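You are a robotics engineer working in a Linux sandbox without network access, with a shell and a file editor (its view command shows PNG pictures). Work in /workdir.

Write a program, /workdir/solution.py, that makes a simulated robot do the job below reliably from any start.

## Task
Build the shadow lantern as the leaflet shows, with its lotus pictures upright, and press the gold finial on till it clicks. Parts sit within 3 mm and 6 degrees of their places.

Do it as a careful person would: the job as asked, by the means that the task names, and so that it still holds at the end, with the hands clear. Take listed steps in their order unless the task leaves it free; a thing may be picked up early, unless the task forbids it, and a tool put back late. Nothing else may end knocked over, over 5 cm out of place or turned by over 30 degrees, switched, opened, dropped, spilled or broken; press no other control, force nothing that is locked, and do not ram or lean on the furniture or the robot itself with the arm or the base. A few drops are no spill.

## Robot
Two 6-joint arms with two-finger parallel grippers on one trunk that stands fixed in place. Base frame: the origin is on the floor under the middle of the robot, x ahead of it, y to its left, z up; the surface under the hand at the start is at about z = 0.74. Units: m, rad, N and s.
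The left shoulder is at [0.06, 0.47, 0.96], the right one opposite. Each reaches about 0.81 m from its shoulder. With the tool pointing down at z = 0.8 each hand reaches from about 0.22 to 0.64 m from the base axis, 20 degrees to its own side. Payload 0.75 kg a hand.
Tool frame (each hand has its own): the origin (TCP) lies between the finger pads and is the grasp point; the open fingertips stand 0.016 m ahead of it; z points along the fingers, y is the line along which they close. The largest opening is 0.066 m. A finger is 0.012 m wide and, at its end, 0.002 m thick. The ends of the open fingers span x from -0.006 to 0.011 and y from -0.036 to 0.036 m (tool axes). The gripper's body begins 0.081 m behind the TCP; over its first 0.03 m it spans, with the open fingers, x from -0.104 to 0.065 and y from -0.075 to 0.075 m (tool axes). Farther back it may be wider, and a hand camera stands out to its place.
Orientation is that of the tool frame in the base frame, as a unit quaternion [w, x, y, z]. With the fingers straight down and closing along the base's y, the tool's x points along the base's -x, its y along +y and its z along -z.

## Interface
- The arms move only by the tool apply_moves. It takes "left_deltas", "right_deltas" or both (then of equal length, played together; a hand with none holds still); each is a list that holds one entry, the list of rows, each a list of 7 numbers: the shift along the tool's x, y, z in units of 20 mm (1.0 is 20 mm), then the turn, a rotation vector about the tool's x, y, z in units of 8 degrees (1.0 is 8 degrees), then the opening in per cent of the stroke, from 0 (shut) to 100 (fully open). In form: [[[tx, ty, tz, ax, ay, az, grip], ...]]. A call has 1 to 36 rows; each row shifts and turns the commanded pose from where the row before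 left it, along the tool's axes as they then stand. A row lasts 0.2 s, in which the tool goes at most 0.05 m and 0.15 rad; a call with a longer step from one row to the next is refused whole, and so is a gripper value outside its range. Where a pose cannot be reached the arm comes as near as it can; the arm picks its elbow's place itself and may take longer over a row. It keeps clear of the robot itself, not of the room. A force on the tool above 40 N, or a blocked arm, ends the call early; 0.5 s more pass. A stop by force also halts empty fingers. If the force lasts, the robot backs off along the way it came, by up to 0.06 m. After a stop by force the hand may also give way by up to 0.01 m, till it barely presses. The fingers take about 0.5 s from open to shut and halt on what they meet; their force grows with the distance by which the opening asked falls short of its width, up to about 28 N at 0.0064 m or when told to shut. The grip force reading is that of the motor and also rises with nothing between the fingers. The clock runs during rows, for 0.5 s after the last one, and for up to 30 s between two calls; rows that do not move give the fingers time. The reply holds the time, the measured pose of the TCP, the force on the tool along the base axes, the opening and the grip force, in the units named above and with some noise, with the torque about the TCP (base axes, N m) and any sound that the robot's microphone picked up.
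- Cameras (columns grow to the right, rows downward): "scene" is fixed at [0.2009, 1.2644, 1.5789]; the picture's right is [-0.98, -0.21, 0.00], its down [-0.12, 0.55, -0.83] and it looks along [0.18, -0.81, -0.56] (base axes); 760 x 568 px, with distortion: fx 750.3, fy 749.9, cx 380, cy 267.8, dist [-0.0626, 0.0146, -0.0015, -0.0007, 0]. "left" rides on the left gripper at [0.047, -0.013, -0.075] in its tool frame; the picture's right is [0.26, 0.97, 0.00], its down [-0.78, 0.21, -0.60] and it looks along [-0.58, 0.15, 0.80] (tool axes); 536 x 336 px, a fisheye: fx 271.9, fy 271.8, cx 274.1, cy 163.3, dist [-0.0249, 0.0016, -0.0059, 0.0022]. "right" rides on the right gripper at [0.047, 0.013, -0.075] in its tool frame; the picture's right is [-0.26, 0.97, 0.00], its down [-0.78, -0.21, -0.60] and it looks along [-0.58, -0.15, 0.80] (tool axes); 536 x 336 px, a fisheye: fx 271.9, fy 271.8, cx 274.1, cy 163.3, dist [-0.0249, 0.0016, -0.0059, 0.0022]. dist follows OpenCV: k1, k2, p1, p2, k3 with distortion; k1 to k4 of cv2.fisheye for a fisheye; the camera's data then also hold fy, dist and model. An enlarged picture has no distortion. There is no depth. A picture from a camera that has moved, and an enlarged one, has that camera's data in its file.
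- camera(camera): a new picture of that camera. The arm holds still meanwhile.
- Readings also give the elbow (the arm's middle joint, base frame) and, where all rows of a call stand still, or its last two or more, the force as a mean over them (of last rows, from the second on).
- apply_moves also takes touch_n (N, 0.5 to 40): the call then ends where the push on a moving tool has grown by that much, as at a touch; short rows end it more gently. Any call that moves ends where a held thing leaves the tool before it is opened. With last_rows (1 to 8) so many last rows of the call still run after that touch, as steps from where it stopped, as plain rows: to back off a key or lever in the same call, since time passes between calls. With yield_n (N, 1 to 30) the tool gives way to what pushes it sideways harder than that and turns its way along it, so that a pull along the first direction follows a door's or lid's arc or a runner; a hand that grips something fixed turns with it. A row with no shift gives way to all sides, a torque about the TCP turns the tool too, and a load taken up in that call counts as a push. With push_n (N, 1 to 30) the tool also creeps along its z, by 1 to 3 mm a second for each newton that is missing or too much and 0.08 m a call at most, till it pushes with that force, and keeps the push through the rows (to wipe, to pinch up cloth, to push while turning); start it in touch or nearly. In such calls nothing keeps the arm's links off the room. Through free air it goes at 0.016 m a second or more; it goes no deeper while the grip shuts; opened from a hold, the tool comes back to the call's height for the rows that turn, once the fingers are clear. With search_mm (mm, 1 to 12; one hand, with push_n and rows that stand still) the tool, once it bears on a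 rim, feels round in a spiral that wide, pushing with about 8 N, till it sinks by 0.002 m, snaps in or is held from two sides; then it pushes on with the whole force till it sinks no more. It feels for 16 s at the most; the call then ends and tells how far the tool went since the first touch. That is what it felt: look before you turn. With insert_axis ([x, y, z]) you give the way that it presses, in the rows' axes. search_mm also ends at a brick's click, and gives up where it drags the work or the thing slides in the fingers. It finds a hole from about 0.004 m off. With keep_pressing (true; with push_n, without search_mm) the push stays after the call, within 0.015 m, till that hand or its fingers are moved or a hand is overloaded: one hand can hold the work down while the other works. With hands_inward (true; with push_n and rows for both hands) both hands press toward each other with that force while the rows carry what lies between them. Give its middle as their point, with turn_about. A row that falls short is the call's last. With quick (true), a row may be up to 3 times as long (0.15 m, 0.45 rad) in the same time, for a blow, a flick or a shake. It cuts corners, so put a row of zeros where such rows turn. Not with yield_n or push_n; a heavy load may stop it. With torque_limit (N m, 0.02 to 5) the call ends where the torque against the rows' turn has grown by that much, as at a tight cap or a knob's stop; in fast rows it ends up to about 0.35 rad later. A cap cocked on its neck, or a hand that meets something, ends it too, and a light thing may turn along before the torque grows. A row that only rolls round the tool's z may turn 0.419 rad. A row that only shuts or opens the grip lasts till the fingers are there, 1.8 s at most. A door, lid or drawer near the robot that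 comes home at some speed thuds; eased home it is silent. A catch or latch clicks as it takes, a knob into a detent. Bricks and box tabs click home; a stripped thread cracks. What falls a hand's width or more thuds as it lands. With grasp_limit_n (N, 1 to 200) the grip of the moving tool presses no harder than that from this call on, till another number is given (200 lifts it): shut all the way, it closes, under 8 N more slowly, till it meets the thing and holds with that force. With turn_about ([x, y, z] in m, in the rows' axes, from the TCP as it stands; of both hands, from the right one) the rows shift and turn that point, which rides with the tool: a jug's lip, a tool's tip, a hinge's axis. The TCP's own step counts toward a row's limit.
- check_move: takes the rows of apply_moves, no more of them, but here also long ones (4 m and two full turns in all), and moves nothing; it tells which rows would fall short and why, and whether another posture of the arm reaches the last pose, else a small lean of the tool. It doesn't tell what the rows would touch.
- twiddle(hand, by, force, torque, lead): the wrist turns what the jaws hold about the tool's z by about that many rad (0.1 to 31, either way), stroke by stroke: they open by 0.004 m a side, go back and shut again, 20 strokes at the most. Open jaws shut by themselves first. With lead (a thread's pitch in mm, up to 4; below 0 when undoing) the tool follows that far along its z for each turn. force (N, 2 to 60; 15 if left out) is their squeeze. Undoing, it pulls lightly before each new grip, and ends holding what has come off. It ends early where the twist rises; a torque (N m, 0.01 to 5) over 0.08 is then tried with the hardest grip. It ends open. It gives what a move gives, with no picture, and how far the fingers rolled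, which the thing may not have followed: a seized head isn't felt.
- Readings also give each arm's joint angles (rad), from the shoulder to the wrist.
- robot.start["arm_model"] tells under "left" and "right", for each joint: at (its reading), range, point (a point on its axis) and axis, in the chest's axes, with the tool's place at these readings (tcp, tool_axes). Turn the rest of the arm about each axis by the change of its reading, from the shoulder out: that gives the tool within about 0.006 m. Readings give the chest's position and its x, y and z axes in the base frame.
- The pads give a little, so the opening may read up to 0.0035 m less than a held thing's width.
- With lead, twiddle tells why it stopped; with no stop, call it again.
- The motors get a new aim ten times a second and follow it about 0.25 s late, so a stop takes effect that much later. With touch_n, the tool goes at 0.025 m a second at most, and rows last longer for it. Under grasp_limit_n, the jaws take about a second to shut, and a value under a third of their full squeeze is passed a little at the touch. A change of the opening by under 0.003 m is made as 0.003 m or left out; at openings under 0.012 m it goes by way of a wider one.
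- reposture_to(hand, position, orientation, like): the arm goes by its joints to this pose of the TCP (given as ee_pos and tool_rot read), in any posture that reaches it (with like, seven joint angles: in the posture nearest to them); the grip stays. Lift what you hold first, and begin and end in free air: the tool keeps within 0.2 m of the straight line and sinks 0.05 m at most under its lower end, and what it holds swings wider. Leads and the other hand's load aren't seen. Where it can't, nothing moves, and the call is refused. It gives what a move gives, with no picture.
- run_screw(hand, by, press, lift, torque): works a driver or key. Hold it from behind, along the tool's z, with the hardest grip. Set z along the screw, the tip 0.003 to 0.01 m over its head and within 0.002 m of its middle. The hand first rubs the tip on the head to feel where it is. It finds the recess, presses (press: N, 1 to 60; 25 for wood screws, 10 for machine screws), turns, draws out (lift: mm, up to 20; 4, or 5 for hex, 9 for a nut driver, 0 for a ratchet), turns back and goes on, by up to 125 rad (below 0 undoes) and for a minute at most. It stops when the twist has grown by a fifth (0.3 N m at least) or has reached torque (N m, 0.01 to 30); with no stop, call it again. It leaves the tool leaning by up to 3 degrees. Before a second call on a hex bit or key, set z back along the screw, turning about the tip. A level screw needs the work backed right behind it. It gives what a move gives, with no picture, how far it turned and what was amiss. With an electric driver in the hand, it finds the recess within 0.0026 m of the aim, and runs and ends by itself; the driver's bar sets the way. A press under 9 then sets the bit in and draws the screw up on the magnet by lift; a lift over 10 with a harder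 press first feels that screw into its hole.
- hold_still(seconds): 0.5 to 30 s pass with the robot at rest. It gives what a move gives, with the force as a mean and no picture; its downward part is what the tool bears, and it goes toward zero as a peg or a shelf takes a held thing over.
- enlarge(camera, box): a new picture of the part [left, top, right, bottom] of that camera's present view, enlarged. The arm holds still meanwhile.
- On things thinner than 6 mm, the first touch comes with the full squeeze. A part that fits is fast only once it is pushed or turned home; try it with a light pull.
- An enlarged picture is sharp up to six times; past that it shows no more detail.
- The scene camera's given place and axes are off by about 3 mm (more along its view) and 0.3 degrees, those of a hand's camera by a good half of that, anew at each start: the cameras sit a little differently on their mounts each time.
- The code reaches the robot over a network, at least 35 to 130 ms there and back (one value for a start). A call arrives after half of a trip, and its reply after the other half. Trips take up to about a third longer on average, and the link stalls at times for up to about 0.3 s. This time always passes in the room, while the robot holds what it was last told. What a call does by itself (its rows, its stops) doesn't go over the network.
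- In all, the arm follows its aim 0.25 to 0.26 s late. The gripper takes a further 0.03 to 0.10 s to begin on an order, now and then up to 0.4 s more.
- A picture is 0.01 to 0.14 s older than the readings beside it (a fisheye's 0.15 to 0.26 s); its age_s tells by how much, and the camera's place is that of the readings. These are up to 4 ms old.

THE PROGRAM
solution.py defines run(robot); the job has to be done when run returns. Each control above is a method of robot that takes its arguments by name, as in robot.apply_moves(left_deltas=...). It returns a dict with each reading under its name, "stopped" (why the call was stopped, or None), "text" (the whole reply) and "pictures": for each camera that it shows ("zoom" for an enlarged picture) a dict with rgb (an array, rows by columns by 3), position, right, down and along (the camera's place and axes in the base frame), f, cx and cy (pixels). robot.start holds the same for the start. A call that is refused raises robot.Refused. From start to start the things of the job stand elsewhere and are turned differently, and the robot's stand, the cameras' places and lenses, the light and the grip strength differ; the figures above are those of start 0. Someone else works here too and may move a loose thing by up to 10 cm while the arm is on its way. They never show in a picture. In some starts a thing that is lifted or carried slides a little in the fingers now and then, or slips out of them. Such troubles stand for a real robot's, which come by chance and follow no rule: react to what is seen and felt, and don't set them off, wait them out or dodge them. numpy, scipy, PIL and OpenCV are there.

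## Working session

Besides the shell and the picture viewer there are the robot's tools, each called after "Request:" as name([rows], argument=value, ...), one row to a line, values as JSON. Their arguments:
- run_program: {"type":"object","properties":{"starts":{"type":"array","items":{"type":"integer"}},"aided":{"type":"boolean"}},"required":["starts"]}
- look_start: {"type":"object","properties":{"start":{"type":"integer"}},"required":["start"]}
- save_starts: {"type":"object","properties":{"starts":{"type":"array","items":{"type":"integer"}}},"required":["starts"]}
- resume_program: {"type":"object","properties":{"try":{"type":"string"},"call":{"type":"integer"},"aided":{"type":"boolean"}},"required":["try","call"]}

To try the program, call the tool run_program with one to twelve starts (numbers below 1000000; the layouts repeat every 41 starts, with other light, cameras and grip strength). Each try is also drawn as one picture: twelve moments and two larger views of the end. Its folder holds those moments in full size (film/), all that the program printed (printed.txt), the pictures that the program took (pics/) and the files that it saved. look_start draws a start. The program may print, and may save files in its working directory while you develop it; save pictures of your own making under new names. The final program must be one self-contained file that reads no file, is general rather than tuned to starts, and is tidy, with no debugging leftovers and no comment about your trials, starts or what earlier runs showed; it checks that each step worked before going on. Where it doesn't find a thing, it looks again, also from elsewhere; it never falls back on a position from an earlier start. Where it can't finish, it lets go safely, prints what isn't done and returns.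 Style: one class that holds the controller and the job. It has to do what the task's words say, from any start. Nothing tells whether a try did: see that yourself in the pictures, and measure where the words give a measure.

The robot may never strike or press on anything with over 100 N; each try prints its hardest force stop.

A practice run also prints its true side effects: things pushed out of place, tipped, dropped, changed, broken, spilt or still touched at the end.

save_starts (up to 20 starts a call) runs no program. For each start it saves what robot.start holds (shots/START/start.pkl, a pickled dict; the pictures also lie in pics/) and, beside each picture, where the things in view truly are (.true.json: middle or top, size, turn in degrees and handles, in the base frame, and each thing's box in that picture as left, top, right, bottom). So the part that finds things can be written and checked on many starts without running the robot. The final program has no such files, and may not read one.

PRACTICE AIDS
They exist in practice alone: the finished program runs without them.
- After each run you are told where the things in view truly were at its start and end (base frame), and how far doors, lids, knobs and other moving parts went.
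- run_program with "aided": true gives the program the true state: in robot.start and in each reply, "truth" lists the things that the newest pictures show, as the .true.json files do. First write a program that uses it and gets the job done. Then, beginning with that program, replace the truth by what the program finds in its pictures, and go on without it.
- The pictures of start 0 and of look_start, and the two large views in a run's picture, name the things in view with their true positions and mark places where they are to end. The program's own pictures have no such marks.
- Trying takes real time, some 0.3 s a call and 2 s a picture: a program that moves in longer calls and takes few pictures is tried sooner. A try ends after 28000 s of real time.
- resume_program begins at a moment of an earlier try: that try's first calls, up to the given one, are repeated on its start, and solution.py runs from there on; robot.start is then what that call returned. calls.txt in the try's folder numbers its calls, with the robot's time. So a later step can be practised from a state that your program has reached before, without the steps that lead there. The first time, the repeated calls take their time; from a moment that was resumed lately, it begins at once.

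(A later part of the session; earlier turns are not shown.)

```bash
cd /workdir && cat src/g_job.py
```

```text
    # Handling the parts.

    def forget(self, part):
        """Notes that a part is no longer where it was thought to be."""
        attach(part, None)
        if part in self.things:
            self.things.remove(part)

    def search(self, part):
        """Finds a lost part: in its rack, near the place where it was last, or anywhere on the table."""
        if part.parent is not None:
            self.relocate(part.parent)
            if self.examine(part, leaning(part.pose), 0.012):
                return
        centre = np.append(middle(part)[:2], TABLE)
        self.keep_out = LOOSE_THINGS + [body("trace", part.shape, world(part))] * (part in self.things)
        self.forget(part)
        arm = self.nearest(centre)
        self.park(self.other(arm))
        views = self.look_round(arm, around(centre, 0.08), around(centre, 0.17), 0.33, (0, 35), 3, [])
        if not self.find(part, views):
            self.take_stock()
        self.keep_out = LOOSE_THINGS

    def still_there(self, arm, part):
        """A last look at a part from just above it."""
        view = self.snap(arm, outline(part, 0.01))
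        return (edge_points(view, part, self.things).telling.sum() < 60
                or self.locate([view], [part], [part.pose], 0.003, spread(0.7, 0.3, 0.3, 0.5)) > 0.35)

    def take_hold(self, arm, part, tool):
        """Comes down on a resting part and grips it; returns the pose of the tool and the free one above it."""
        self.attempts.append(tool)
        hold = inverse(world(part)) @ tool
        top = shift(z=headroom(tool, part.shape, world(part), self.way_out(part))) @ tool
        self.park(self.other(arm))
        self.reach(arm, solve(arm, top))
        self.open_fingers(arm, self.widest(arm, part, tool))
        self.glide(arm, above(tool, clear_of(tool, outline(part)[:, Z].max() + 0.01)), 0.015, pause=3)
        if not self.still_there(arm, part):
            raise RuntimeError(f"the {part.name} has been moved")
        tool = world(part) @ hold
        self.settle(arm, above(tool, clear_of(tool, outline(part)[:, Z].max())), arm.pose)
        self.glide(arm, above(tool, 0.01), pause=0)
        self.settle(arm, tool, above(tool, 0.01))
        self.grip(arm, part)
        return tool, top

    def pick(self, part, seat):
        """Picks up a resting part by a grasp that suits the rest of its way."""
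        arm, tool = self.plan_pick(part, seat)
        tool, top = self.take_hold(arm, part, tool)
        self.glide(arm, shift(z=0.02) @ tool, pause=0)
        self.glide(arm, top, 0.015, pause=0)

    def draw_board(self, panel, stretch):
        """Slides the panel board nearer by a stretch, holding it by one of its panels."""
        board, slot = panel.parent, panel.pose
        if not self.examine(panel, leaning(slot), 0.009):
            raise RuntimeError(f"the {panel.name} is not in its rack")
        options = self.pick_options(panel)
        side, *index = np.unravel_index(options.costs.argmin(), options.costs.shape)
        arm, pull = self.arms[side], shift(*-stretch * board.pose[:3, Y])
        tool, top = self.take_hold(arm, panel, options.tools[tuple(index)])
        try:
            self.glide(arm, shift(*-0.01 * board.pose[:3, Y]) @ pull @ tool, 0.003, pause=3)
            self.glide(arm, pull @ tool, pause=2)
        finally:
            self.release(arm)
            board.pose, panel.pose, panel.parent = pull @ board.pose, slot, board
        self.glide(arm, pull @ top, 0.015)
        self.relocate(board)

    def make_room(self, part):
        """Draws the panel board a little nearer if its panels bar the way to a part behind them."""
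        panels = [panel for panel in self.parts if panel.shape is PANEL and panel.parent not in (None, self.base)]
        if panels and part not in panels and length(middle(part) - middle(panels[0].parent)) < 0.35:
            board = panels[0].parent
            stretch = 0.032 - length((board.pose - board.found)[:3, 3])
            riders = [thing for thing in self.parts if thing.parent is None and thing is not part
                      and outside(BOARD, apply(inverse(board.pose), middle(thing) * [1, 1, 0] + [0, 0, 0.745])) < 0.02]
            for rider in riders:
                attach(rider, board)
            try:
                if self.is_screened(part, board, stretch):
                    self.draw_board(min(panels, key=lambda panel: length(middle(panel) - middle(part))
                                        + 0.05 * self.pick_options(panel).costs.min()), stretch)
            finally:
                for rider in riders:
                    attach(rider, None)

    def fit_load(self, views, part, carriers):
        """Fits a load, which may have slid in the fingers, and what carries its seat to some views, the last of
        them from the hand that holds it; tells whether they were seen clearly."""
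        before = [(node, node.pose) for node in [part, *carriers]]
        free = [(part, np.array([3 * MM, MM, 3 * MM, 1.5 * DEGREE, 4 * DEGREE, 1.5 * DEGREE]))]
        for carrier in carriers[:1]:
            free.append((carrier, spread(2, 0.01, 0.001, 1.5) if carrier is self.base else spread(1.5, 0.7, 0.4, 1.5)))
            self.locate(views, carriers, yawed(carrier.pose, 0, 0, 1) + yawed(carrier.pose, -3, 3, 6), 0.008, free[1][1])
            fit(views[:-1], carriers, [(view, spread(1, 1, 0.2, 0.2)) for view in views[:-1]], self.things)
        for most, radius in (20, 0.012), (100, 0.03):
            pivots = turn(Y, np.array(sorted(range(-most, most + 1, 4), key=abs)) * DEGREE)
            if self.locate(views, [part], pivots @ before[0][1], radius, free[0][1], 4) > 0.6:
                break
        free += [(view, spread(1, 1, 0.2, 0.2)) for view in views[:-1]] + [(views[-1], spread(0.3, 0.3, 0.08, 0.08))]
        fit(views, [part, *carriers], free, self.things, (2 * MM, 1.2 * MM, 0.8 * MM, 0.8 * MM))
        if all(agreement(views, things, self.things) > 0.45 for things in ([part], carriers) if things):
            return True
        for node, pose in before:
            node.pose = pose
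        return False

    def sight_load(self, arm, seat, count):
        """Looks at the load and its seat with both hands, the free one from so many new sides."""
        part, watcher = arm.load, self.other(arm)
        carriers = [seat.parent] if seat and seat.parent else []
        carriers += [thing for thing in self.things if thing.shape is POST and thing.parent in carriers]
        focus = np.vstack([outline(part), outline(part)[::2]])
        if carriers:
            mouth = apply(shift(z=seat.mouth) @ world(seat), around(np.zeros(3), min(part.shape.radius, 0.055)))
            ground = apply(world(carriers[0]), around(np.array([0, 0, 0.028]), 0.04 + 0.4 * part.shape.radius))
            focus = np.vstack([focus, mouth, mouth, ground])
        frame = np.vstack([focus + 0.012 * side for side in np.vstack([np.eye(3), -np.eye(3)])])
        views = self.look_round(watcher, focus, frame, 0.12 + 0.7 * np.ptp(focus, axis=0).max(), (45, 85), count,
                                [part, *carriers], arm.pose[:3, Y])
        return self.fit_load([*(views or [self.snap(watcher, frame)]), self.snap(arm, frame)], part, carriers)

    def hand_over(self, giver, way):
        """Passes the load to the other hand in the air."""
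        part, taker = giver.load, self.other(giver)
        self.park(taker)
        self.reach(giver, solve(giver, way.tool))
        if not self.sight_load(giver, None, 2):
            raise RuntimeError(f"the {part.name} was not seen clearly")
        self.reach(taker, solve(taker, world(part) @ way.take @ shift(z=-0.05)))
        self.open_fingers(taker, opening(part.kind.thickness, 8))
        self.glide(taker, world(part) @ way.take @ shift(z=-0.012), 0.01, pause=0)
        self.settle(taker, world(part) @ way.take, world(part) @ way.take @ shift(z=-0.012))
        self.grip(taker, part)
        self.release(giver)
        self.glide(giver, giver.pose @ shift(z=-0.05), 0.01, pause=0)
        self.park(giver)

    def place(self, arm, way):
        """Puts the load on a seat and lets go of it. It has to be seen entering the seat; from then on the seat
        guides it, and it is only drawn back if it is felt or seen to stick."""
        part, seat = arm.load, way.seat
        spot = inverse(world(seat)) @ way.tool @ part.pose
        drop = spot[Z, 3] if seat.parent else 0
        spot[:3, 3] = 0

        def tool(height=0.0):
            return shift(z=height) @ world(seat) @ spot @ inverse(part.pose)

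        def looks_right(height, guided, count):
            held, goal = part.pose, shift(z=height) @ world(seat) @ spot
            seen = self.sight_load(arm, seat, count)
            miss, part.pose = world(part) - goal, held
            if guided:
                return miss[Z, 3] < 8 * MM
            return seen and length(miss[:2, 3]) < 3.5 * MM and miss[Z, 3] < 4 * MM and length(miss[:, Z]) < 4 * DEGREE

        def goes_down(height, step, guided):
            arrived = self.lower(arm, tool(height), step)
            return self.clicked or arrived and any(looks_right(height, guided, count) for count in (0, 2))

        self.clicked = False
        self.attempts.append(way.tool)
        lift = headroom(tool(), part.shape, world(seat), seat.mouth)
        self.park(self.other(arm))
        self.reach(arm, solve(arm, tool(lift)))
        arm.reserved = solve(arm, tool(np.array([0, lift / 2, lift])))
        clicks = part.shape is FINIAL and seat.parent
        stages = [(max(drop + bool(clicks) * 4 * MM, seat.mouth - 0.028), 0.006, False)]
        stages += [(drop, 0.012, True)] * (seat.mouth > 0.03)
        for _ in range(5):
            hover = tool(seat.mouth + 0.017)
            self.glide(arm, hover, 0.008)
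            if not self.sight_load(arm, seat, 2):
                raise RuntimeError(f"the {part.name} was not seen clearly")
            if length(difference(tool(seat.mouth + 0.017), hover) / spread(6, 6, 4, 4)) < 1:
                foot = apply(part.pose, np.outer([-0.7, 0.7], [part.shape.high[X], 0, 0]))
                self.settle(arm, tool(seat.mouth + 0.005), tool(seat.mouth + 0.017), foot, 2)
                if all(goes_down(*stage) for stage in stages):
                    break
        else:
            raise RuntimeError(f"the {part.name} does not go into its place")
        if clicks:
            self.press(arm, tool())
        top = tool(lift)
        self.release(arm)
        part.pose = world(seat) @ spot
        self.glide(arm, shift(z=0.02) @ forward(arm, arm.wish), pause=0)
        self.glide(arm, top, 0.015, pause=2)
        arm.reserved = []

    def press(self, arm, tool):
        """Presses the load straight down, harder and harder, till it clicks."""
        goal = solve(arm, tool)
        for force in range(4, 33, 4):
            if not self.clicked:
                self.follow(arm, [goal + yielding(arm, goal, arm.load.pose[:3, 3], np.array([0, 0, -force]))], pause=2)
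        self.follow(arm, [goal], pause=2)
        if not self.clicked:
            raise RuntimeError(f"the {arm.load.name} does not click")

    def check_seat(self, part, seat):
        """Looks whether a part sits in its place, from new sides if in doubt, and makes it a piece of the lantern."""
        part.pose, part.parent = seat.pose, seat.parent
        if part not in self.things:
            self.things.append(part)
        frame, centre = outline(part, 0.04), shift(*part.shape.centre)
        poses = shift(z=np.array([0, 5, 10, 15, 24]) * MM) @ seat.pose
        for enough in 0.7, 0.45:
            part.pose = seat.pose
            if enough > 0.5:
                views = [self.snap(arm, frame) for arm in self.arms]
            else:
                arm = self.nearest(middle(part))
                self.park(self.other(arm))
                views = self.look_round(arm, outline(part), frame, 0.17 + part.shape.radius, (25, 70), 3, [part],
                                        world(part)[:3, Y] if part.shape is PANEL else None)
            fit(views, [seat.parent], [(view, spread(1.5, 1.5, 0.3, 0.3)) for view in views], self.things)
            score = self.locate(views, [part], poses, 0.006, spread(1.5, 2.5, 2, 2), len(poses))
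            miss = difference(part.pose @ centre, seat.pose @ centre)
            if score > enough and length(miss[:3]) < 3 * MM and length(miss[3:5]) < 5 * DEGREE:
                part.pose, seat.part = part.pose if part.shape is ROOF else seat.pose, part
                return True
        attach(part, None)
        return False

    def lift_clear(self, arm):
        """Lifts the hand till it is clear of all things."""
        arm.reserved = []
        self.follow(arm, [], pause=3)
        if not arm.load and not arm.grip:
            self.open_fingers(arm, opening(arm.width / MM, 6))
        postures = solve(arm, shift(z=np.arange(0, 0.16, 0.01)) @ forward(arm, arm.wish))
        postures = postures[np.isfinite(strain(postures))]
        if len(postures):
            self.follow(arm, postures[:np.minimum(self.room(arm, postures), 0.02).argmax() + 1])
        if not arm.in_step:
            self.synchronise(arm)

    def recover(self):
        """After a mishap, lifts both hands clear and looks where the base is."""
        for arm in self.arms:
            self.lift_clear(arm)
        self.relocate(self.base)

    def advance(self, part, seat):
        """Takes a part one step nearer to its seat; tells whether it has arrived."""
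        if part.parent not in self.arms:
            over_seat = seat.ready and length((middle(part) - middle(seat))[:2]) < 0.02
            if over_seat and (self.clicked or part.shape is not FINIAL) and self.check_seat(part, seat):
                return True
            if part not in self.things or not self.examine(part, leaning(part.pose), 0.009):
                self.search(part)
            self.make_room(part)
            self.pick(part, seat)
        arm = part.parent
        way = self.plan(part, seat, [(arm, inverse(part.pose)[None], np.zeros(1))])
        if way.seat is None:
            self.hand_over(arm, way)
        else:
            self.place(arm, way)
        return not seat.ready

    def install(self, seat):
        """Brings a part to a seat, going on from the state of things after each mishap."""
        placed = [other.part for other in self.seats]
        part = min((part for part in self.parts if part.kind is seat.kind and part not in placed),
                   key=lambda part: length(middle(part) - self.nearest(middle(part)).shoulder))
        troubled = False
        for _ in range(12):
            try:
                if troubled:
                    self.recover()
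                troubled = False
                if self.advance(part, seat):
                    return
            except RuntimeError as mishap:
                print(f"Trying again, since {mishap}.")
                troubled = True
        raise LookupError(f"the {part.name} could not be put in its place")

    def inspect_posts(self):
        """Makes sure that no post has left its hole while the panels went in."""
        for seat in self.seats:
            if seat.name == "post" and not any(self.check_seat(seat.part, seat) for _ in range(3)):
                seat.part = None
                raise LookupError("a post has left its hole and cannot get back past the panels")

    def build(self):
        """Fills the seats in the leaflet's order; of equal ones, that farthest from the arms comes first."""
        def rank(seat):
            point = world(seat)[:3, 3]
            return list(KINDS).index(seat.name), -length(point - self.nearest(point).shoulder)

        roof, top = self.seats[-2:]
        for seat in sorted(self.seats, key=rank):
            if seat.name == "post" and self.will_be_hemmed_in(self.parts[-1]):
                self.install(top)
            if seat is roof:
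                self.inspect_posts()
            if seat is top and not top.ready:
                top.parent, top.pose, top.ready = roof.part, inverse(roof.pose) @ top.pose, True
            if not seat.part:
                self.install(seat)

    def put_aside(self, arm):
        """Sets the load down on the nearest free spot that the arm can reach."""
        part = arm.load
        for spot in sorted(self.free_spots(part), key=lambda spot: length(spot[:3, 3] - middle(part))):
            costs, tools = self.seating(arm, part, inverse(part.pose)[None], Record(pose=spot, parent=None, mouth=0.0))
            top = shift(z=headroom(tools[0], part.shape, spot)) @ tools[0]
            if np.isfinite(costs[0]) and self.travel(arm, solve(arm, top)):
                self.lower(arm, tools[0], 0.015)
                self.release(arm)
                self.glide(arm, top, 0.015)
                return

    def withdraw(self):
        """Empties both hands and takes them clear of the work."""
        for arm in self.arms:
            try:
                self.lift_clear(arm)
                if arm.load:
                    self.put_aside(arm)
                self.park(arm)
            except (RuntimeError, self.robot.Refused) as mishap:
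                print(f"The {arm.name} hand stays where it is, since {mishap}.")

    def run(self):
        try:
            for arm in self.arms:
                self.synchronise(arm)
            self.calibrate()
            self.take_stock()
            self.build()
        except (LookupError, RuntimeError, self.robot.Refused) as failure:
            print(f"Giving up, since {failure}.")
        self.withdraw()
        missing = [seat.name for seat in self.seats if not seat.part]
        print("Not in place: " + ", ".join(missing) + "." if missing else "The lantern is built.")


def run(robot):
    LanternBuilder(robot).run()
```

```bash
cd /workdir && cat src/e_survey.py; cat tmp/fake.py tmp/t2.py
```

```text
    # Calibration and survey.

    def sight_base(self, view, doubt):
        """The pose of the base in a view whose own pose is in doubt by so many metres, or None."""
        trial, results = body("trial", BASE), []
        if self.base in self.things:
            guesses = [yawed(self.base.pose, -12, 12, 6) if doubt > 0.02 else [self.base.pose]]
        else:
            spots = patches([view], RED, 0.027, 0.13, [], 3)
            guesses = [yawed(shift(x, y, TABLE), first, first + 84, 6) for x, y, _ in spots for first in (-45, -135)]
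        known, self.things = self.things, []
        for poses in guesses:
            score = self.locate([view], [trial], poses, doubt, spread(30, 30, 5, 5), 3)
            results.append((score, inverse(view.pose) @ trial.pose))
        self.things = known
        score, seen = max(results, key=lambda result: result[0], default=(0, None))
        return seen if score > 0.55 else None

    def adjust(self, sightings):
        """Finds the arms' errors and the pose of the base that best explain all sightings of the base; tells whether
        they do."""
        start = self.base.pose
        own_priors = [np.full(6, 0.04), spread(2, 2, 0.2, 0.2), spread(2, 2, 0.3, 0.01)]
        priors = np.concatenate([spread(200, 0.01, 0.001, 30), *own_priors, *own_priors])

        def misses(values):
            result = [values / priors]
            for arm, errors in zip(self.arms, values[6:].reshape(2, -1)):
                true = corrected(arm, errors)
                for joints, seen in sightings[arm.name]:
                    base = forward(true, joints + true.offsets) @ true.mount @ seen
                    result.append(difference(base, nudged(start, values[:6])) / spread(0.4, 0.4, 0.12, 0.12))
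            return np.concatenate(result)

        rough = least_squares(misses, 0 * priors, x_scale=priors).x
        values = least_squares(misses, rough, x_scale=priors, loss="soft_l1", f_scale=2).x
        self.base.pose = nudged(start, values[:6])
        for arm, errors in zip(self.arms, values[6:].reshape(2, -1)):
            arm.wish = arm.wish + errors[:6] - arm.offsets
            vars(arm).update(vars(corrected(arm, errors)))
        self.note(self.reply)
        return np.abs(misses(values)).max() < 8

    def gather_sightings(self, arm, sightings, count):
        """Looks at the base from new postures till the arm has so many sightings; tells whether they all agree."""
        own, earlier, misses = sightings[arm.name], [], 0
        while len(own) < count:
            found = self.base in self.things
            doubt = 0.06 if len(own) < 2 else 0.03 if len(own) < 4 else 0.012
            centre = self.base.pose[:3, 3] + [0, 0, 0.02] if found else np.array([0.45, 0.07, TABLE])
            points = around(centre, 0.1 + doubt if found else 0.25)
            distance, slopes = (0.27, (0, 55)) if own else (0.36, (0, 35))
            self.vantage(arm, points, distance, slopes, partial(novelty, arm, centre, earlier))
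            earlier.append(arm.joints)
            view = self.snap(arm, points)
            seen = self.sight_base(view, doubt)
            misses = misses + 1 if seen is None else 0
            if misses == 4:
                return False
            if seen is not None:
                if not found:
                    guess = view.pose @ seen
                    self.base.pose = shift(*guess[:2, 3], TABLE) @ turn(Z, np.arctan2(guess[Y, X], guess[X, X]))
                    self.things.append(self.base)
                own.append((arm.joints - arm.offsets, seen))
                if not self.adjust(sightings):
                    return False
        return True

    def calibrate(self):
        """Learns from the base where the tools and cameras truly are. The first arm looks once more at the end, so
        that it shows if the base was moved in between."""
        left, right = self.arms
        for _ in range(4):
            self.things, sightings = [], {arm.name: [] for arm in self.arms}
            self.adjust(sightings)
            for arm, count in (left, 8), (right, 9), (left, 9):
                self.park(self.other(arm))
                if not self.gather_sightings(arm, sightings, count):
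                    break
            else:
                return
        raise LookupError("the lantern base was not found")

    def overview(self):
        """Pictures of the whole table, each part of it from several sides."""
        views = []
        for arm in self.arms:
            self.park(self.other(arm))
            side = np.sign(arm.shoulder[Y])
            cells = np.array(list(product(np.arange(0.2, 0.7, 0.04), 0.06 + side * np.arange(0, 0.57, 0.04), [TABLE])))
            earlier = []

            def gain(cameras):
                rays = directions(cameras[:, :3, 3], cells)
                worth = in_band(arm, cameras, cells) * ramp(rays[..., Z], 0.55, 0.8)
                for seen, old_rays in earlier:
                    worth *= 1 - seen * (1 - 0.4 * ramp(length(rays - old_rays), 0, 0.5))
                return worth

            for x, y in (0.33, 0.4), (0.55, 0.4), (0.55, 0.18), (0.33, 0.18), (0.44, 0.3):
                centre = np.array([[x, 0.06 + side * y, TABLE]])
                if self.vantage(arm, centre, 0.36, (0, 40), lambda cameras, _: 25 * gain(cameras).mean(1)):
                    camera = arm.pose @ arm.mount
                    earlier.append((in_band(arm, camera, cells), directions(camera[:3, 3], cells)))
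                    views += self.panorama(arm)
        return views

    def floor(self, points):
        """The height of the table, board or base under each of the points."""
        level = points * [1, 1, 0] + [0, 0, TABLE + 0.005]
        heights = np.full(len(points), TABLE)
        for thing in self.things:
            if thing.shape is BOARD or thing.shape is BASE:
                top = TABLE + (0.01 if thing.shape is BOARD else 0.027)
                heights[outside(thing.shape, apply(inverse(thing.pose), level)) < 0] = top
        return heights

    def spots(self, views, cue, count):
        return patches(views, *cue, [thing for thing in self.things if thing.shape is not BOARD], count)

    def find(self, part, views):
        """Examines the spots where the views suggest a loose part; takes it into the scene if it is there."""
        spots = [(rank, x, y, cue[2]) for cue in part.kind.cues
                 for rank, (x, y, _) in enumerate(self.spots(views, cue, 3))]
        for _, x, y, size in sorted(spots, key=lambda spot: spot[0]):
            poses = [resting(part.shape, stance, x, y, self.floor) for stance in part.kind.stances]
            if self.examine(part, poses, 0.012 + size / 5):
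                self.things.append(part)
                return True
        return False

    def find_board(self, views, kind, rack_shape, slots):
        """Looks for the board whose rack holds the parts of a kind."""
        board = body(kind + " board", BOARD)
        parts = [part for part in self.parts if part.kind is KINDS[kind]]
        group = [board, body(kind + " rack", rack_shape, parent=board), *parts]
        for part, slot in zip(parts, slots):
            part.pose, part.parent = shift(*np.array([*slot, 10]) * MM), board
        results = []
        for x, y, _ in self.spots(views, (WOOD, 0.01, 0.24), 3):
            board.pose = shift(x, y, TABLE) @ turn(Z, -np.pi / 2)
            if self.floor(board.pose[None, :3, 3])[0] == TABLE:
                near = showing(views, board, self.things, 8)
                score = self.locate(near, group, yawed(board.pose, -20, 20, 4), 0.07, spread(10, 2, 0.2, 3), 1)
                results.append((score, board.pose))
        score, board.pose = max(results, key=lambda result: result[0], default=(0, None))
        if score > 0.45:
            board.found = board.pose
            self.things += group

    def find_leaflet(self, views):
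        leaflet = body("leaflet", LEAFLET, shift(0.7, self.base.pose[Y, 3], TABLE) @ turn(Z, -np.pi / 2))
        near = showing(views, leaflet, self.things, 8)
        self.locate(near, [leaflet], yawed(leaflet.pose, -24, 24, 6), 0.16, spread(20, 2, 0.3, 5))
        score = self.locate(near, [leaflet], [leaflet.pose], 0.03, spread(10, 2, 0.5, 3))
        if score > 0.3:
            self.things.append(leaflet)

    def relocate(self, thing):
        """Finds the base or a board anew, with what stands in it, in case it has been moved."""
        arm = min(self.arms, key=lambda arm: (arm.load is not None, length(arm.shoulder - middle(thing))))
        group = [thing] + [other for other in self.things if other.parent is thing]
        before, frame = thing.pose, around(middle(thing), thing.shape.radius + 0.1)
        self.park(self.other(arm))
        for _ in range(2):
            views = self.look_round(arm, around(middle(thing), 0.1), frame, 0.36, (0, 50), 2, group)
            self.locate(views, group, [before, *yawed(before, -30, 30, 5)], 0.11, spread(20, 0.01, 0.001, 5))
            if self.locate(views, group, [thing.pose], 0.02, spread(5, 0.01, 0.001, 3)) > 0.45:
                return
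            thing.pose = before

    def take_stock(self):
        """Finds the leaflet, the boards and all parts, looking at the table from new sides while some are missing."""
        views = []
        for _ in range(4):
            views = self.overview() + views[:20]
            known = [thing.name for thing in self.things]
            if "leaflet" not in known:
                self.find_leaflet(views)
            for kind, rack, slots in ("post", POST_RACK, POST_SLOTS), ("panel", PANEL_RACK, PANEL_SLOTS):
                if kind + " board" not in known:
                    self.find_board(views, kind, rack, slots)
            if sum(thing.shape is BOARD or thing.shape is LEAFLET for thing in self.things) == 3:
                self.keep_out = LOOSE_THINGS
                missing = [part for part in self.parts if part not in self.things]
                if all([self.find(part, views) for part in sorted(missing, key=lambda part: -part.shape.radius)]):
                    return
        raise LookupError("not everything was found on the table")
from off import *
import traceback
TR=pickle.load(open('/workdir/tmp/truths.pkl','rb'))
B=LanternBuilder
def setup(k):
    b=builder(); T=TR[k]; P=list(b.parts); b.things=[]; b.keep_out=LOOSE_THINGS
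    for t in T:
        R=turn(Z,np.radians(t['yaw']))@turn(X,np.radians(t['tilt'])); n=t['name']
        def put(x): x.pose=shift(*t['centre'])@R@shift(*-x.shape.centre); b.things.append(x)
        if n=='lantern base': put(b.base); b.base.pose[2,3]=TABLE
        elif 'board' in n:
            x=body(n[8:],BOARD,shift(*t['centre'][:2],TABLE)@R); b.things+=[x,body(n[8:13]+' rack',POST_RACK if 'post' in n else PANEL_RACK,parent=x)]; x.found=x.pose
        elif 'leaflet' not in n:
            p=[p for p in P if p.name[:-2] in n]
            if p: put(p[0]); P.remove(p[0])
    for p in b.parts:
        if p.shape is PANEL and p not in P: attach(p,([x for x in b.things if x.name=='panel board']+[None])[0])
    for p in P: b.parts.remove(p); b.seats.remove([s for s in b.seats if s.kind is p.kind][0])
    b.things.append(body('leaflet',LEAFLET,shift(b.base.pose[0,3]+.255,b.base.pose[1,3],TABLE)@turn(Z,-np.pi/2)))
    for a in b.arms: a.joints=a.wish=a.aim=HOME; a.pose=forward(a,HOME); a.width=.066; a.push=0
    b.reply={'text':'click'}; b.rows=0; b.say=[]
    return b
def follow(s,arm,path,pause=1,**o):
    s.rows+=len(path)+pause+2.5
    if len(path)>1:
        Q=np.array(path); _,fore,tool=links(arm,Q); ign=[arm]+[p for p in s.parts if p.parent is None and p is s.cur]+([s.cur] if s.cur.parent in s.arms else [])
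        g=clearance(s.bodies(arm)[2].shape,tool,s.obstacles(*ign)+s.bodies(s.other(arm))).min()
        if g<0.0005: s.say.append('HIT%.0f(%s)'%(g*1e3,sys._getframe(2).f_code.co_name))
        if not np.isfinite(strain(Q)).all(): s.say.append('LIMIT(%s)'%sys._getframe(2).f_code.co_name)
    if len(path): arm.joints=arm.wish=arm.aim=np.array(path[-1]); arm.pose=forward(arm,arm.joints)
    arm.width=arm.grip*OPEN*MM/100 if arm.grip else span(s.cur.kind,inverse(world(s.cur))@arm.pose)*MM
B.follow=follow; B.snap=lambda s,a,p:Record(name='v'); B.locate=lambda *a,**k:1; L.fit=lambda *a,**k:0; L.agreement=lambda *a:1; B.still_there=lambda *a:True; B.press=lambda s,*a:setattr(s,'clicked',True); B.fit_load=lambda *a:True
def w(n,f):
    o=getattr(B,n)
    def g(s,*a,**k): return f(o,s,*a,**k)
    setattr(B,n,g)
def pick(o,s,part,*a): s.cur=part; s.say.append('| '+part.name[:5]); return o(s,part,*a)
w('pick',pick)
def draw(o,s,part,*a): s.cur=part; s.say.append('| draw DT9'); return o(s,part,*a)
w('draw_board',draw); B.relocate=lambda *a:0
def plan(o,s,part,seat,starts):
    r=o(s,part,seat,starts)
    if len(starts)==1 or 1: s.say.append('%s%s%.1f'%(r.arm.name[0].upper(),'' if r.seat is seat else 'h' if r.seat is None else 't',r.cost)) if len(starts)>1 or part.parent else 0
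    return r
w('plan',plan)
def van(o,s,*a,**k):
    r=o(s,*a,**k)
    if not r: s.say.append('NOVIEW')
    return r
w('vantage',van)
def rec(o,s): raise LookupError(str(sys.exc_info()[1]))
w('recover',rec); L.print=lambda *a:0
def one(k):
    t=time.process_time(); b=setup(k); ok='ok'
    try: b.build()
    except LookupError as e: ok='FAIL '+str(e)
    except Exception: ok=traceback.format_exc()[-330:]
    return '%d %s %.0fs cpu%.0f'%(k,ok,b.rows*.2,time.process_time()-t),b.say
if __name__=='__main__':
    from multiprocessing import Pool
    ks=[int(a) for a in sys.argv[2:]] or list(TR)
    for h,s in Pool(2).imap(one,ks):
        print(h,' '.join(s if sys.argv[1]=='v' else [x for x in s if x[:3] in('HIT','LIM','NOV')]+(s[-4:] if 'ok' not in h else [])),flush=True)
from fake import *
def diag(b,part,seat):
    tools=(world(part)@part.kind.turns)[:,None]@part.kind.grasps; K=len(part.kind.grasps)
    print('  ',part.name,(middle(part)*1e3).round(),'axis',part.pose[:3,2].round(2).tolist(),'near',[(t.name,round(clearance(part.shape,part.pose[None],[t],.1)[0]*1e3)) for t in b.things if t is not part and clearance(part.shape,part.pose[None],[t],.1)[0]<.07])
    for arm in b.arms:
        c=b.hold_costs(arm,part,world(part),tools); e=b.seating(arm,part,part.kind.grasps,seat)[0]
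        flat=tools.reshape(-1,4,4); ok=np.isfinite(strain(solve(arm,flat))); hand=gripper(part.kind.thickness,opening(part.kind.thickness,3))
        g=clearance(hand,flat,b.obstacles(part),.012)
        print('    ',arm.name,'reach',ok.sum(),'clear',(g>MM).sum(),'both',(ok&(g>MM)).sum(),'best gap %.1f'%(g[ok].max(initial=-1)*1e3),'pick',c.min(0).round(1).tolist() if K<20 else np.isfinite(c).sum(),'seat',e.round(1).tolist() if K<20 else np.isfinite(e).sum())
def pp(o,s,part,seat):
    try: return o(s,part,seat)
    except RuntimeError: diag(s,part,seat); raise
w('plan_pick',pp)
def vant(o,s,*a,**k): return False
B.look_round=lambda s,*a:[0]; B.sight_load=lambda *a:True
def reach(o,s,arm,q): s.follow(arm,[q])
w('reach',reach)
from multiprocessing import Pool
for h,s in Pool(2).imap(one,[int(k) for k in sys.argv[1:]] or list(TR)):
    t=' '.join(s).split('|')[1:]; print(h,*[x.replace('  ',' ') for x in t if any(y[1:2] in('t','T') or y[:3] in('HIT','LIM') or (y[0] in 'LR' and float(y.lstrip('LRht'))>4) for y in x.split()[1:])],sep='|',flush=True)
```

```bash
cd /workdir && cat src/d_motion.py
```

```text
class LanternBuilder:
    """Controls both arms and builds the lantern."""

    def __init__(self, robot):
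        self.robot = robot
        self.random = np.random.default_rng(0)
        self.arms = [make_arm(name, robot.start) for name in ("left", "right")]
        self.things = []
        self.keep_out = UNSURVEYED
        self.base = body("base", BASE)
        self.parts = [Record(name=f"{name} {k + 1}", kind=kind, shape=kind.shape, pose=None, parent=None)
                      for (name, kind), count in zip(KINDS.items(), (2, 1, 4, 4, 1, 1)) for k in range(count)]
        self.seats = [*[make_seat("tea light", self.base, x, 0, 7.5, 0, 20) for x in (-27, 27)],
                      make_seat("drum", self.base, 0, 0, 66, 0, 52),
                      *[make_seat("post", self.base, x, y, 7.5, 0, 20) for x, y in CORNERS],
                      *[make_seat("panel", self.base, 0, y, 27.3, 0, 135) for y in (-55, 55)],
                      *[make_seat("panel", self.base, x, 0, 27.3, 90, 135) for x in (-55, 55)],
                      make_seat("roof", self.base, 0, 0, 147.5, 0, 15),
                      make_seat("finial", self.base, 0, 0, 191.5, 0, 9)]
        self.seats[-1].ready = False
        self.clicked = False
        self.attempts = []
        self.note(robot.start)

    # Moving the arms.

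    def note(self, reply):
        """Takes over the readings of a reply."""
        for arm in self.arms:
            arm.reading = make_pose(reply[arm.name + "_ee_pos"], reply[arm.name + "_tool_rot"])
            arm.angles = reply[arm.name + "_joint angles"]
            arm.width = reply[arm.name + "_width"]
            arm.push = reply[arm.name + "_contact_force"][Z]
            arm.joints = solve(arm.given, arm.reading) + arm.offsets
            arm.pose = forward(arm, arm.joints)
        for sound in re.findall(r"\b(snap|click|pop)\b", reply.get("text", "")):
            self.clicked = sound != "pop" and self.seats[-1].ready
        self.reply = reply

    def other(self, arm):
        return self.arms[arm is self.arms[0]]

    def nearest(self, point):
        return min(self.arms, key=lambda arm: length(arm.shoulder - point))

    def bodies(self, arm, joints=None):
        width = round(arm.width / MM)
        shapes = UPPER_ARM, FOREARM, gripper(width, width)
        poses = links(arm, arm.joints if joints is None else joints)
        return [body(arm.name, shape, pose) for shape, pose in zip(shapes, poses)]

    def obstacles(self, *ignored):
        return FURNITURE + [thing for thing in self.things if not any(rides_on(thing, x) for x in ignored)]

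    def room(self, arm, postures):
        """For each posture, the distance of the arm and its load from everything else."""
        upper, fore, tool = links(arm, postures)
        other = self.other(arm)
        other_arm = [link for joints in [other.joints, *other.reserved] for link in self.bodies(other, joints)]
        obstacles = self.keep_out + self.obstacles(arm) + other_arm
        hand = self.bodies(arm)[2].shape
        gaps = [clearance(hand, tool, obstacles), clearance(FOREARM, fore, obstacles),
                clearance(UPPER_ARM, upper, other_arm), leeway(arm, hand, postures) + 0.01]
        if arm.load:
            gaps.append(clearance(arm.load.shape, tool @ arm.load.pose, obstacles))
        return np.min(gaps, axis=0)

    def synchronise(self, arm):
        """Gives the arm an absolute command near its present pose, so that relative rows start from a known one."""
        position = np.round(arm.reading[:3, 3] + [0, 0, 0.01], 3).tolist()
        orientation = self.reply[arm.name + "_tool_rot"]
        try:
            self.note(self.robot.reposture_to(hand=arm.name, position=position, orientation=orientation,
                                              like=arm.angles))
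            arm.command, arm.in_step = make_pose(position, orientation), True
        except self.robot.Refused:
            arm.command, arm.in_step = arm.reading, False
        arm.aim, arm.wish = solve(arm.given, arm.command), arm.joints

    def play(self, arm, tools, **options):
        """Commands a row for each pose of the tool, and watches that the arm follows and no load is lost."""
        rows = [row_to(arm, tool) for tool in tools]
        self.note(self.robot.apply_moves(**{arm.name + "_deltas": [rows]}, **options))
        miss, trouble = difference(arm.reading, arm.command), self.reply["stopped"]
        if length(miss[:3]) > 0.06 or length(miss[3:]) > 0.15 or "out of reach" in self.reply["text"]:
            trouble = trouble or "it has not followed its command"
        for hand in self.arms:
            if hand.load and hand.width < hand.load.kind.thickness * MM / 2:
                trouble = f"the {hand.load.name} has slipped out"
                self.forget(hand.load)
                hand.load = None
        if trouble:
            self.synchronise(arm)
            raise RuntimeError(f"the {arm.name} arm was halted: {trouble}")

    def follow(self, arm, path, pause=1, **options):
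        """Leads the arm through postures, aiming ahead of each joint by the lag that friction and weight cause."""
        aims = [arm.aim]
        for joints in path:
            arm.rising = np.where(np.abs(joints - arm.wish) > 1e-4, joints > arm.wish, arm.rising)
            arm.wish = joints
            aim = joints - arm.offsets - sag(joints) + np.choose(arm.rising, arm.lag + [-FRICTION, FRICTION])
            count = int(rows_needed(forward(arm, np.array([aims[-1], aim])))[0]) + 1
            aims.extend(np.linspace(aims[-1], aim, count + 1)[1:])
        arm.aim = aims[-1]
        tools = forward(arm.given, np.array(aims[1:] + [arm.aim] * pause))
        for first in range(0, len(tools), 36):
            self.play(arm, tools[first:first + 36], **options)

    def route(self, arm, goal, margin):
        """The stops of a free way to a posture, or None."""
        ends = np.array([arm.wish, goal])
        tools = forward(arm, ends)
        end_gaps = self.room(arm, ends)
        lifted = solve(arm, shift(z=np.array([[0.03], [0.07], [0.12], [0.18]])) @ tools).reshape(-1, 6)
        share = self.random.choice([0, 0.5, 1], (60, 1))
        raised = ends[0] + share * (goal - ends[0]) + self.random.normal([0, -0.35, 0.1, 0, 0, 0], 0.25, (60, 6))
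        stops = np.vstack([lifted, raised, HOME])
        stops = np.vstack([ends, stops[np.isfinite(strain(stops))]])

        def free(postures):
            away = length(forward(arm, postures)[:, None, :3, 3] - tools[:, :3, 3])
            return self.room(arm, postures) >= np.minimum(margin, (0.8 * end_gaps - MM + 0.08 * away).min(1))

        if free(between(*ends)).all():
            return [goal]
        stops = stops[free(stops)]
        costs = length((stops[:, None] - stops) * [1, 1, 1, 0.4, 0.4, 0.2]) + 0.2
        costs[0, 1] = 0
        cleared = set()
        for _ in range(80):
            before = dijkstra(costs, indices=0, return_predecessors=True)[1]
            if before[1] < 0:
                break
            chain = [1]
            while chain[0]:
                chain.insert(0, before[chain[0]])
            for leg in zip(chain, chain[1:]):
                if leg not in cleared and not free(between(*stops[list(leg)])).all():
                    costs[leg] = 0
                    break
                cleared.add(leg)
            else:
                return list(stops[chain[1:]])
        return None

    def travel(self, arm, goal, pause=0):
        """Takes the arm to a posture on a free way; tells whether there was one."""
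        stops = self.route(arm, goal, 0.02) or self.route(arm, goal, 0.01)
        if stops:
            arm.lag[:] = 0
            self.follow(arm, np.vstack([paced(arm, *leg) for leg in zip([arm.wish] + stops, stops)]), pause)
        return bool(stops)

    def reach(self, arm, joints):
        if not self.travel(arm, joints):
            raise RuntimeError(f"the {arm.name} arm has no free way")

    def park(self, arm):
        if np.abs(arm.wish - HOME).max() > 0.1:
            self.reach(arm, HOME)

    def glide(self, arm, tool, step=0.005, pause=1):
        """Moves the tool in a straight line."""
        start = forward(arm, arm.wish)
        change = difference(tool, start)
        count = int(max(length(change[:3]), 0.15 * length(change[3:])) / step) + 1
        path = [nudged(start, change * (k + 1) / count) for k in range(count)]
        self.follow(arm, solve(arm, np.array(path)), pause)

    def learn(self, arm, gain):
        """Corrects the lag of the joints, for the way each last turned, by a share of their present miss."""
        arm.lag[arm.rising, range(6)] += gain * (arm.wish - arm.joints)
        arm.lag = np.clip(arm.lag, -0.035, 0.035)

    def settle(self, arm, tool, start, points=np.zeros(3), least=1):
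        """Strokes the tool from start to a pose at least so many times, till some points of it arrive on target."""
        goal = solve(arm, tool)
        back = solve(arm, start) - goal
        back = np.copysign(np.maximum(np.abs(back), 0.6 * FRICTION), back)
        for stroke in range(12):
            self.follow(arm, goal + np.outer([1, 1, 0.75, 0.5, 0.25, 0], back), pause=3)
            misses = apply(arm.pose, points) - apply(tool, points)
            if arm.pose[Z, 3] > tool[Z, 3] + 5 * MM and (arm.push > 7 or stroke > 3):
                raise RuntimeError(f"the {arm.name} hand has met something")
            self.learn(arm, max(1 / (1.3 + stroke), 0.2))
            if stroke + 1 >= least and length(misses * [1, 1, 0.4]).max() < max(1.1, 0.5 + 0.12 * stroke) * MM:
                return
        raise RuntimeError(f"the {arm.name} hand does not come to rest on its target")

    def wiggle(self, arm):
        """Presses the foot of the load gently to all sides, so that it slides off a chamfer."""
        forces = np.vstack([0.6 * turns(8)[[*range(8), 0], :3, X], np.zeros(3)])
        self.follow(arm, arm.wish + yielding(arm, arm.wish, arm.load.pose[:3, 3], forces), pause=3)

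    def lower(self, arm, tool, step):
        """Lowers the tool to a pose step by step, wiggling where the load is held up; tells whether it got there."""
        free, wiggles = arm.push, 0
        for _ in range(40):
            height, held_up = arm.pose[Z, 3] - tool[Z, 3], arm.push > free + 3
            if height < (3 if held_up else 1.5) * MM or (held_up and wiggles):
                break
            if held_up:
                self.wiggle(arm)
            else:
                self.learn(arm, 0.4 * (not wiggles))
                self.glide(arm, shift(z=max(height - step, -MM)) @ tool, 0.004, pause=3)
            wiggles = int(held_up)
        return height < 3 * MM

    def open_fingers(self, arm, width):
        """Sets the fingers to a width in millimetres."""
        arm.grip = 100 * width / OPEN
        for _ in range(4):
            if abs(arm.width / MM - width) > 2.5:
                self.follow(arm, [], pause=2)

    def grip(self, arm, part):
        """Shuts the fingers on a part and makes it the arm's load."""
        arm.grip = 0
        for _ in range(4):
            before = arm.width
            self.follow(arm, [], pause=2, grasp_limit_n=part.kind.squeeze)
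            if abs(arm.width - before) < 0.7 * MM:
                break
        thickness = span(part.kind, inverse(world(part)) @ arm.pose)
        if not thickness / 2 < arm.width / MM < thickness + 3:
            self.open_fingers(arm, opening(thickness, 8))
            raise RuntimeError(f"the {arm.name} hand missed the {part.name}")
        attach(part, arm)
        arm.load, self.attempts = part, []

    def release(self, arm):
        part, arm.load, self.attempts = arm.load, None, []
        if part.parent is arm:
            attach(part, None)
        self.open_fingers(arm, self.widest(arm, part, arm.pose))

    # Looking.

    def enlarge(self, arm, left, top, size):
        picture = self.robot.enlarge(camera=arm.name, box=[left, top, left + size, top + size])["pictures"]["zoom"]
        width = round(arm.width / MM)
        blockers = [body("fingers", fingers(width, width), arm.pose), PLATFORM, *self.bodies(self.other(arm))]
        return make_view(arm.name, picture, arm.pose @ arm.mount, blockers, {x.name: x.pose for x in self.arms})

    def snap(self, arm, points):
        """An enlarged picture of the part of the hand camera's view that holds the points."""
        frame = np.array(arm.lens["rgb"].shape[1::-1])
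        pixels = np.clip(lens_pixels(arm, arm.pose @ arm.mount, points), 0, frame)
        size = int(np.clip(np.ptp(pixels, axis=0).max(), frame[0] / 6, frame[1]))
        left, top = np.clip((pixels.min(0) + pixels.max(0) - size) / 2, 0, frame - size).astype(int).tolist()
        return self.enlarge(arm, left, top, size)

    def panorama(self, arm):
        """Enlarged pictures of the band of the hand camera's view that lies beyond the fingers."""
        size, middle = round(0.72 * arm.lens["f"]), round(arm.lens["cx"])
        return [self.enlarge(arm, left, 0, size) for left in (middle + size // 16 - size, middle - size // 16)]

    def vantage(self, arm, points, distance, slopes, merit=None, ignored=()):
        """Takes the hand camera where it sees the points from about a distance, at a slope from the vertical within
        a range of degrees; merit rates the candidate cameras and postures. Tells whether it got there."""
        if not arm.load:
            self.open_fingers(arm, OPEN)
        limits = np.array([(-180, 180), slopes, (-180, 180), (-22, -6)]) * DEGREE
        bearings, tilts, rolls, dips = self.random.uniform(*limits.T, (6000, 4)).T
        ranges = self.random.uniform(1, 1.4, len(dips))
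        cameras = (shift(*points.mean(0)) @ turn(Z, bearings) @ turn(Y, np.pi - tilts) @ shift(z=-distance * ranges)
                   @ turn(Z, rolls) @ turn(X, dips))
        postures = solve(arm, cameras @ inverse(arm.mount))
        costs = 0.3 * strain(postures) + 2 * ranges + 0.25 * length(postures - arm.wish)
        usable = np.isfinite(costs)
        if not usable.any():
            return False
        cameras, postures, costs = cameras[usable], postures[usable], costs[usable]
        costs += 6 * cut_off(arm, cameras, points).mean(1) - (merit(cameras, postures) if merit else 0)
        best = []
        for batch in np.array_split(np.argsort(costs), len(costs) // 150 + 1):
            if len(best) < 60:
                best.extend(batch[self.room(arm, postures[batch]) > 0.025])
        best = np.array(best[:60], int)
        blockers = [thing for thing in self.things if thing not in ignored] + self.bodies(self.other(arm))
        costs[best] += [6 * hidden(cameras[k, :3, 3], points, blockers).mean() for k in best]
        return any(self.travel(arm, postures[k], pause=2) for k in best[np.argsort(costs[best])][:4])

    def look_round(self, arm, focus, frame, distance, slopes, count, ignored, facing=None):
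        """Pictures of the frame points from different sides, taken where the focus points are in plain view and
        a plane with the normal facing is not seen edge on."""
        views, earlier = [], []

        def merit(cameras, postures):
            slants = 1 if facing is None else np.abs(directions(cameras[:, :3, 3], focus.mean(0))[:, 0] @ facing)
            return novelty(arm, focus.mean(0), earlier, cameras, postures) + 2 * ramp(slants, 0.15, 0.6)

        for _ in range(count):
            if self.vantage(arm, focus, distance, slopes, merit, ignored):
                earlier.append(arm.joints)
                views.append(self.snap(arm, frame))
        return views

    def locate(self, views, things, poses, radius, slack, tries=2):
        """Seeks the first of the things within a radius of some poses and fits it; returns how well the views agree.
        A held thing is sought in the plane of the pads, any other on the level and at the heights of its slack."""
        step = max(radius / 10, 1.5 * MM)
        shifts = disc(radius, step)
        if things[0].parent in self.arms:
            shifts = shifts[:, [X, Z, Y]]
        else:
            levels = int(slack[Z] / (2 * step))
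            shifts = np.vstack([shifts + [0, 0, 2 * step * level] for level in range(-levels, levels + 1)])
        scene = self.things + [thing for thing in things if thing not in self.things]
        found, results = seek(views, things, scene, poses, shifts, max(step, 2.5 * MM)), []
        for things[0].pose, reach, bonus in [(poses[0], 1.5 * MM, 0.1)] + [(pose, 2.5 * step + MM, 0) for pose in found[:tries]]:
            copies = [Record(**vars(view)) for view in views]
            free = [(things[0], slack)] + [(view, spread(0.7, 0.7, 0.15, 0.15)) for view in copies if len(views) > 1]
            fit(copies, things, free, scene, np.geomspace(reach, 0.8 * MM, 5))
            results.append((agreement(copies, things, scene), bonus, things[0].pose))
        score, _, things[0].pose = max(results, key=lambda result: result[0] + result[1])
        return score

    def examine(self, part, poses, radius):
        """Looks closely at the place where a resting part should be, from more sides if in doubt, and fits it;
        tells whether it is there."""
        part.pose, views = poses[0], []
        arm = self.nearest(middle(part))
        self.park(self.other(arm))
        for enough in 0.65, 0.5:
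            focus, frame = (outline(part) + middle(part)) / 2, outline(part, radius + 0.005)
            views += self.look_round(arm, focus, frame, 0.15 + part.shape.radius, (10, 55), 2, [part])
            score = self.locate(views, [part], poses, radius, spread(8, 10, 10, 10), 8)
            if score > enough:
                return True
            part.pose = poses[0]
            if score < 0.25:
                break
        return False
```

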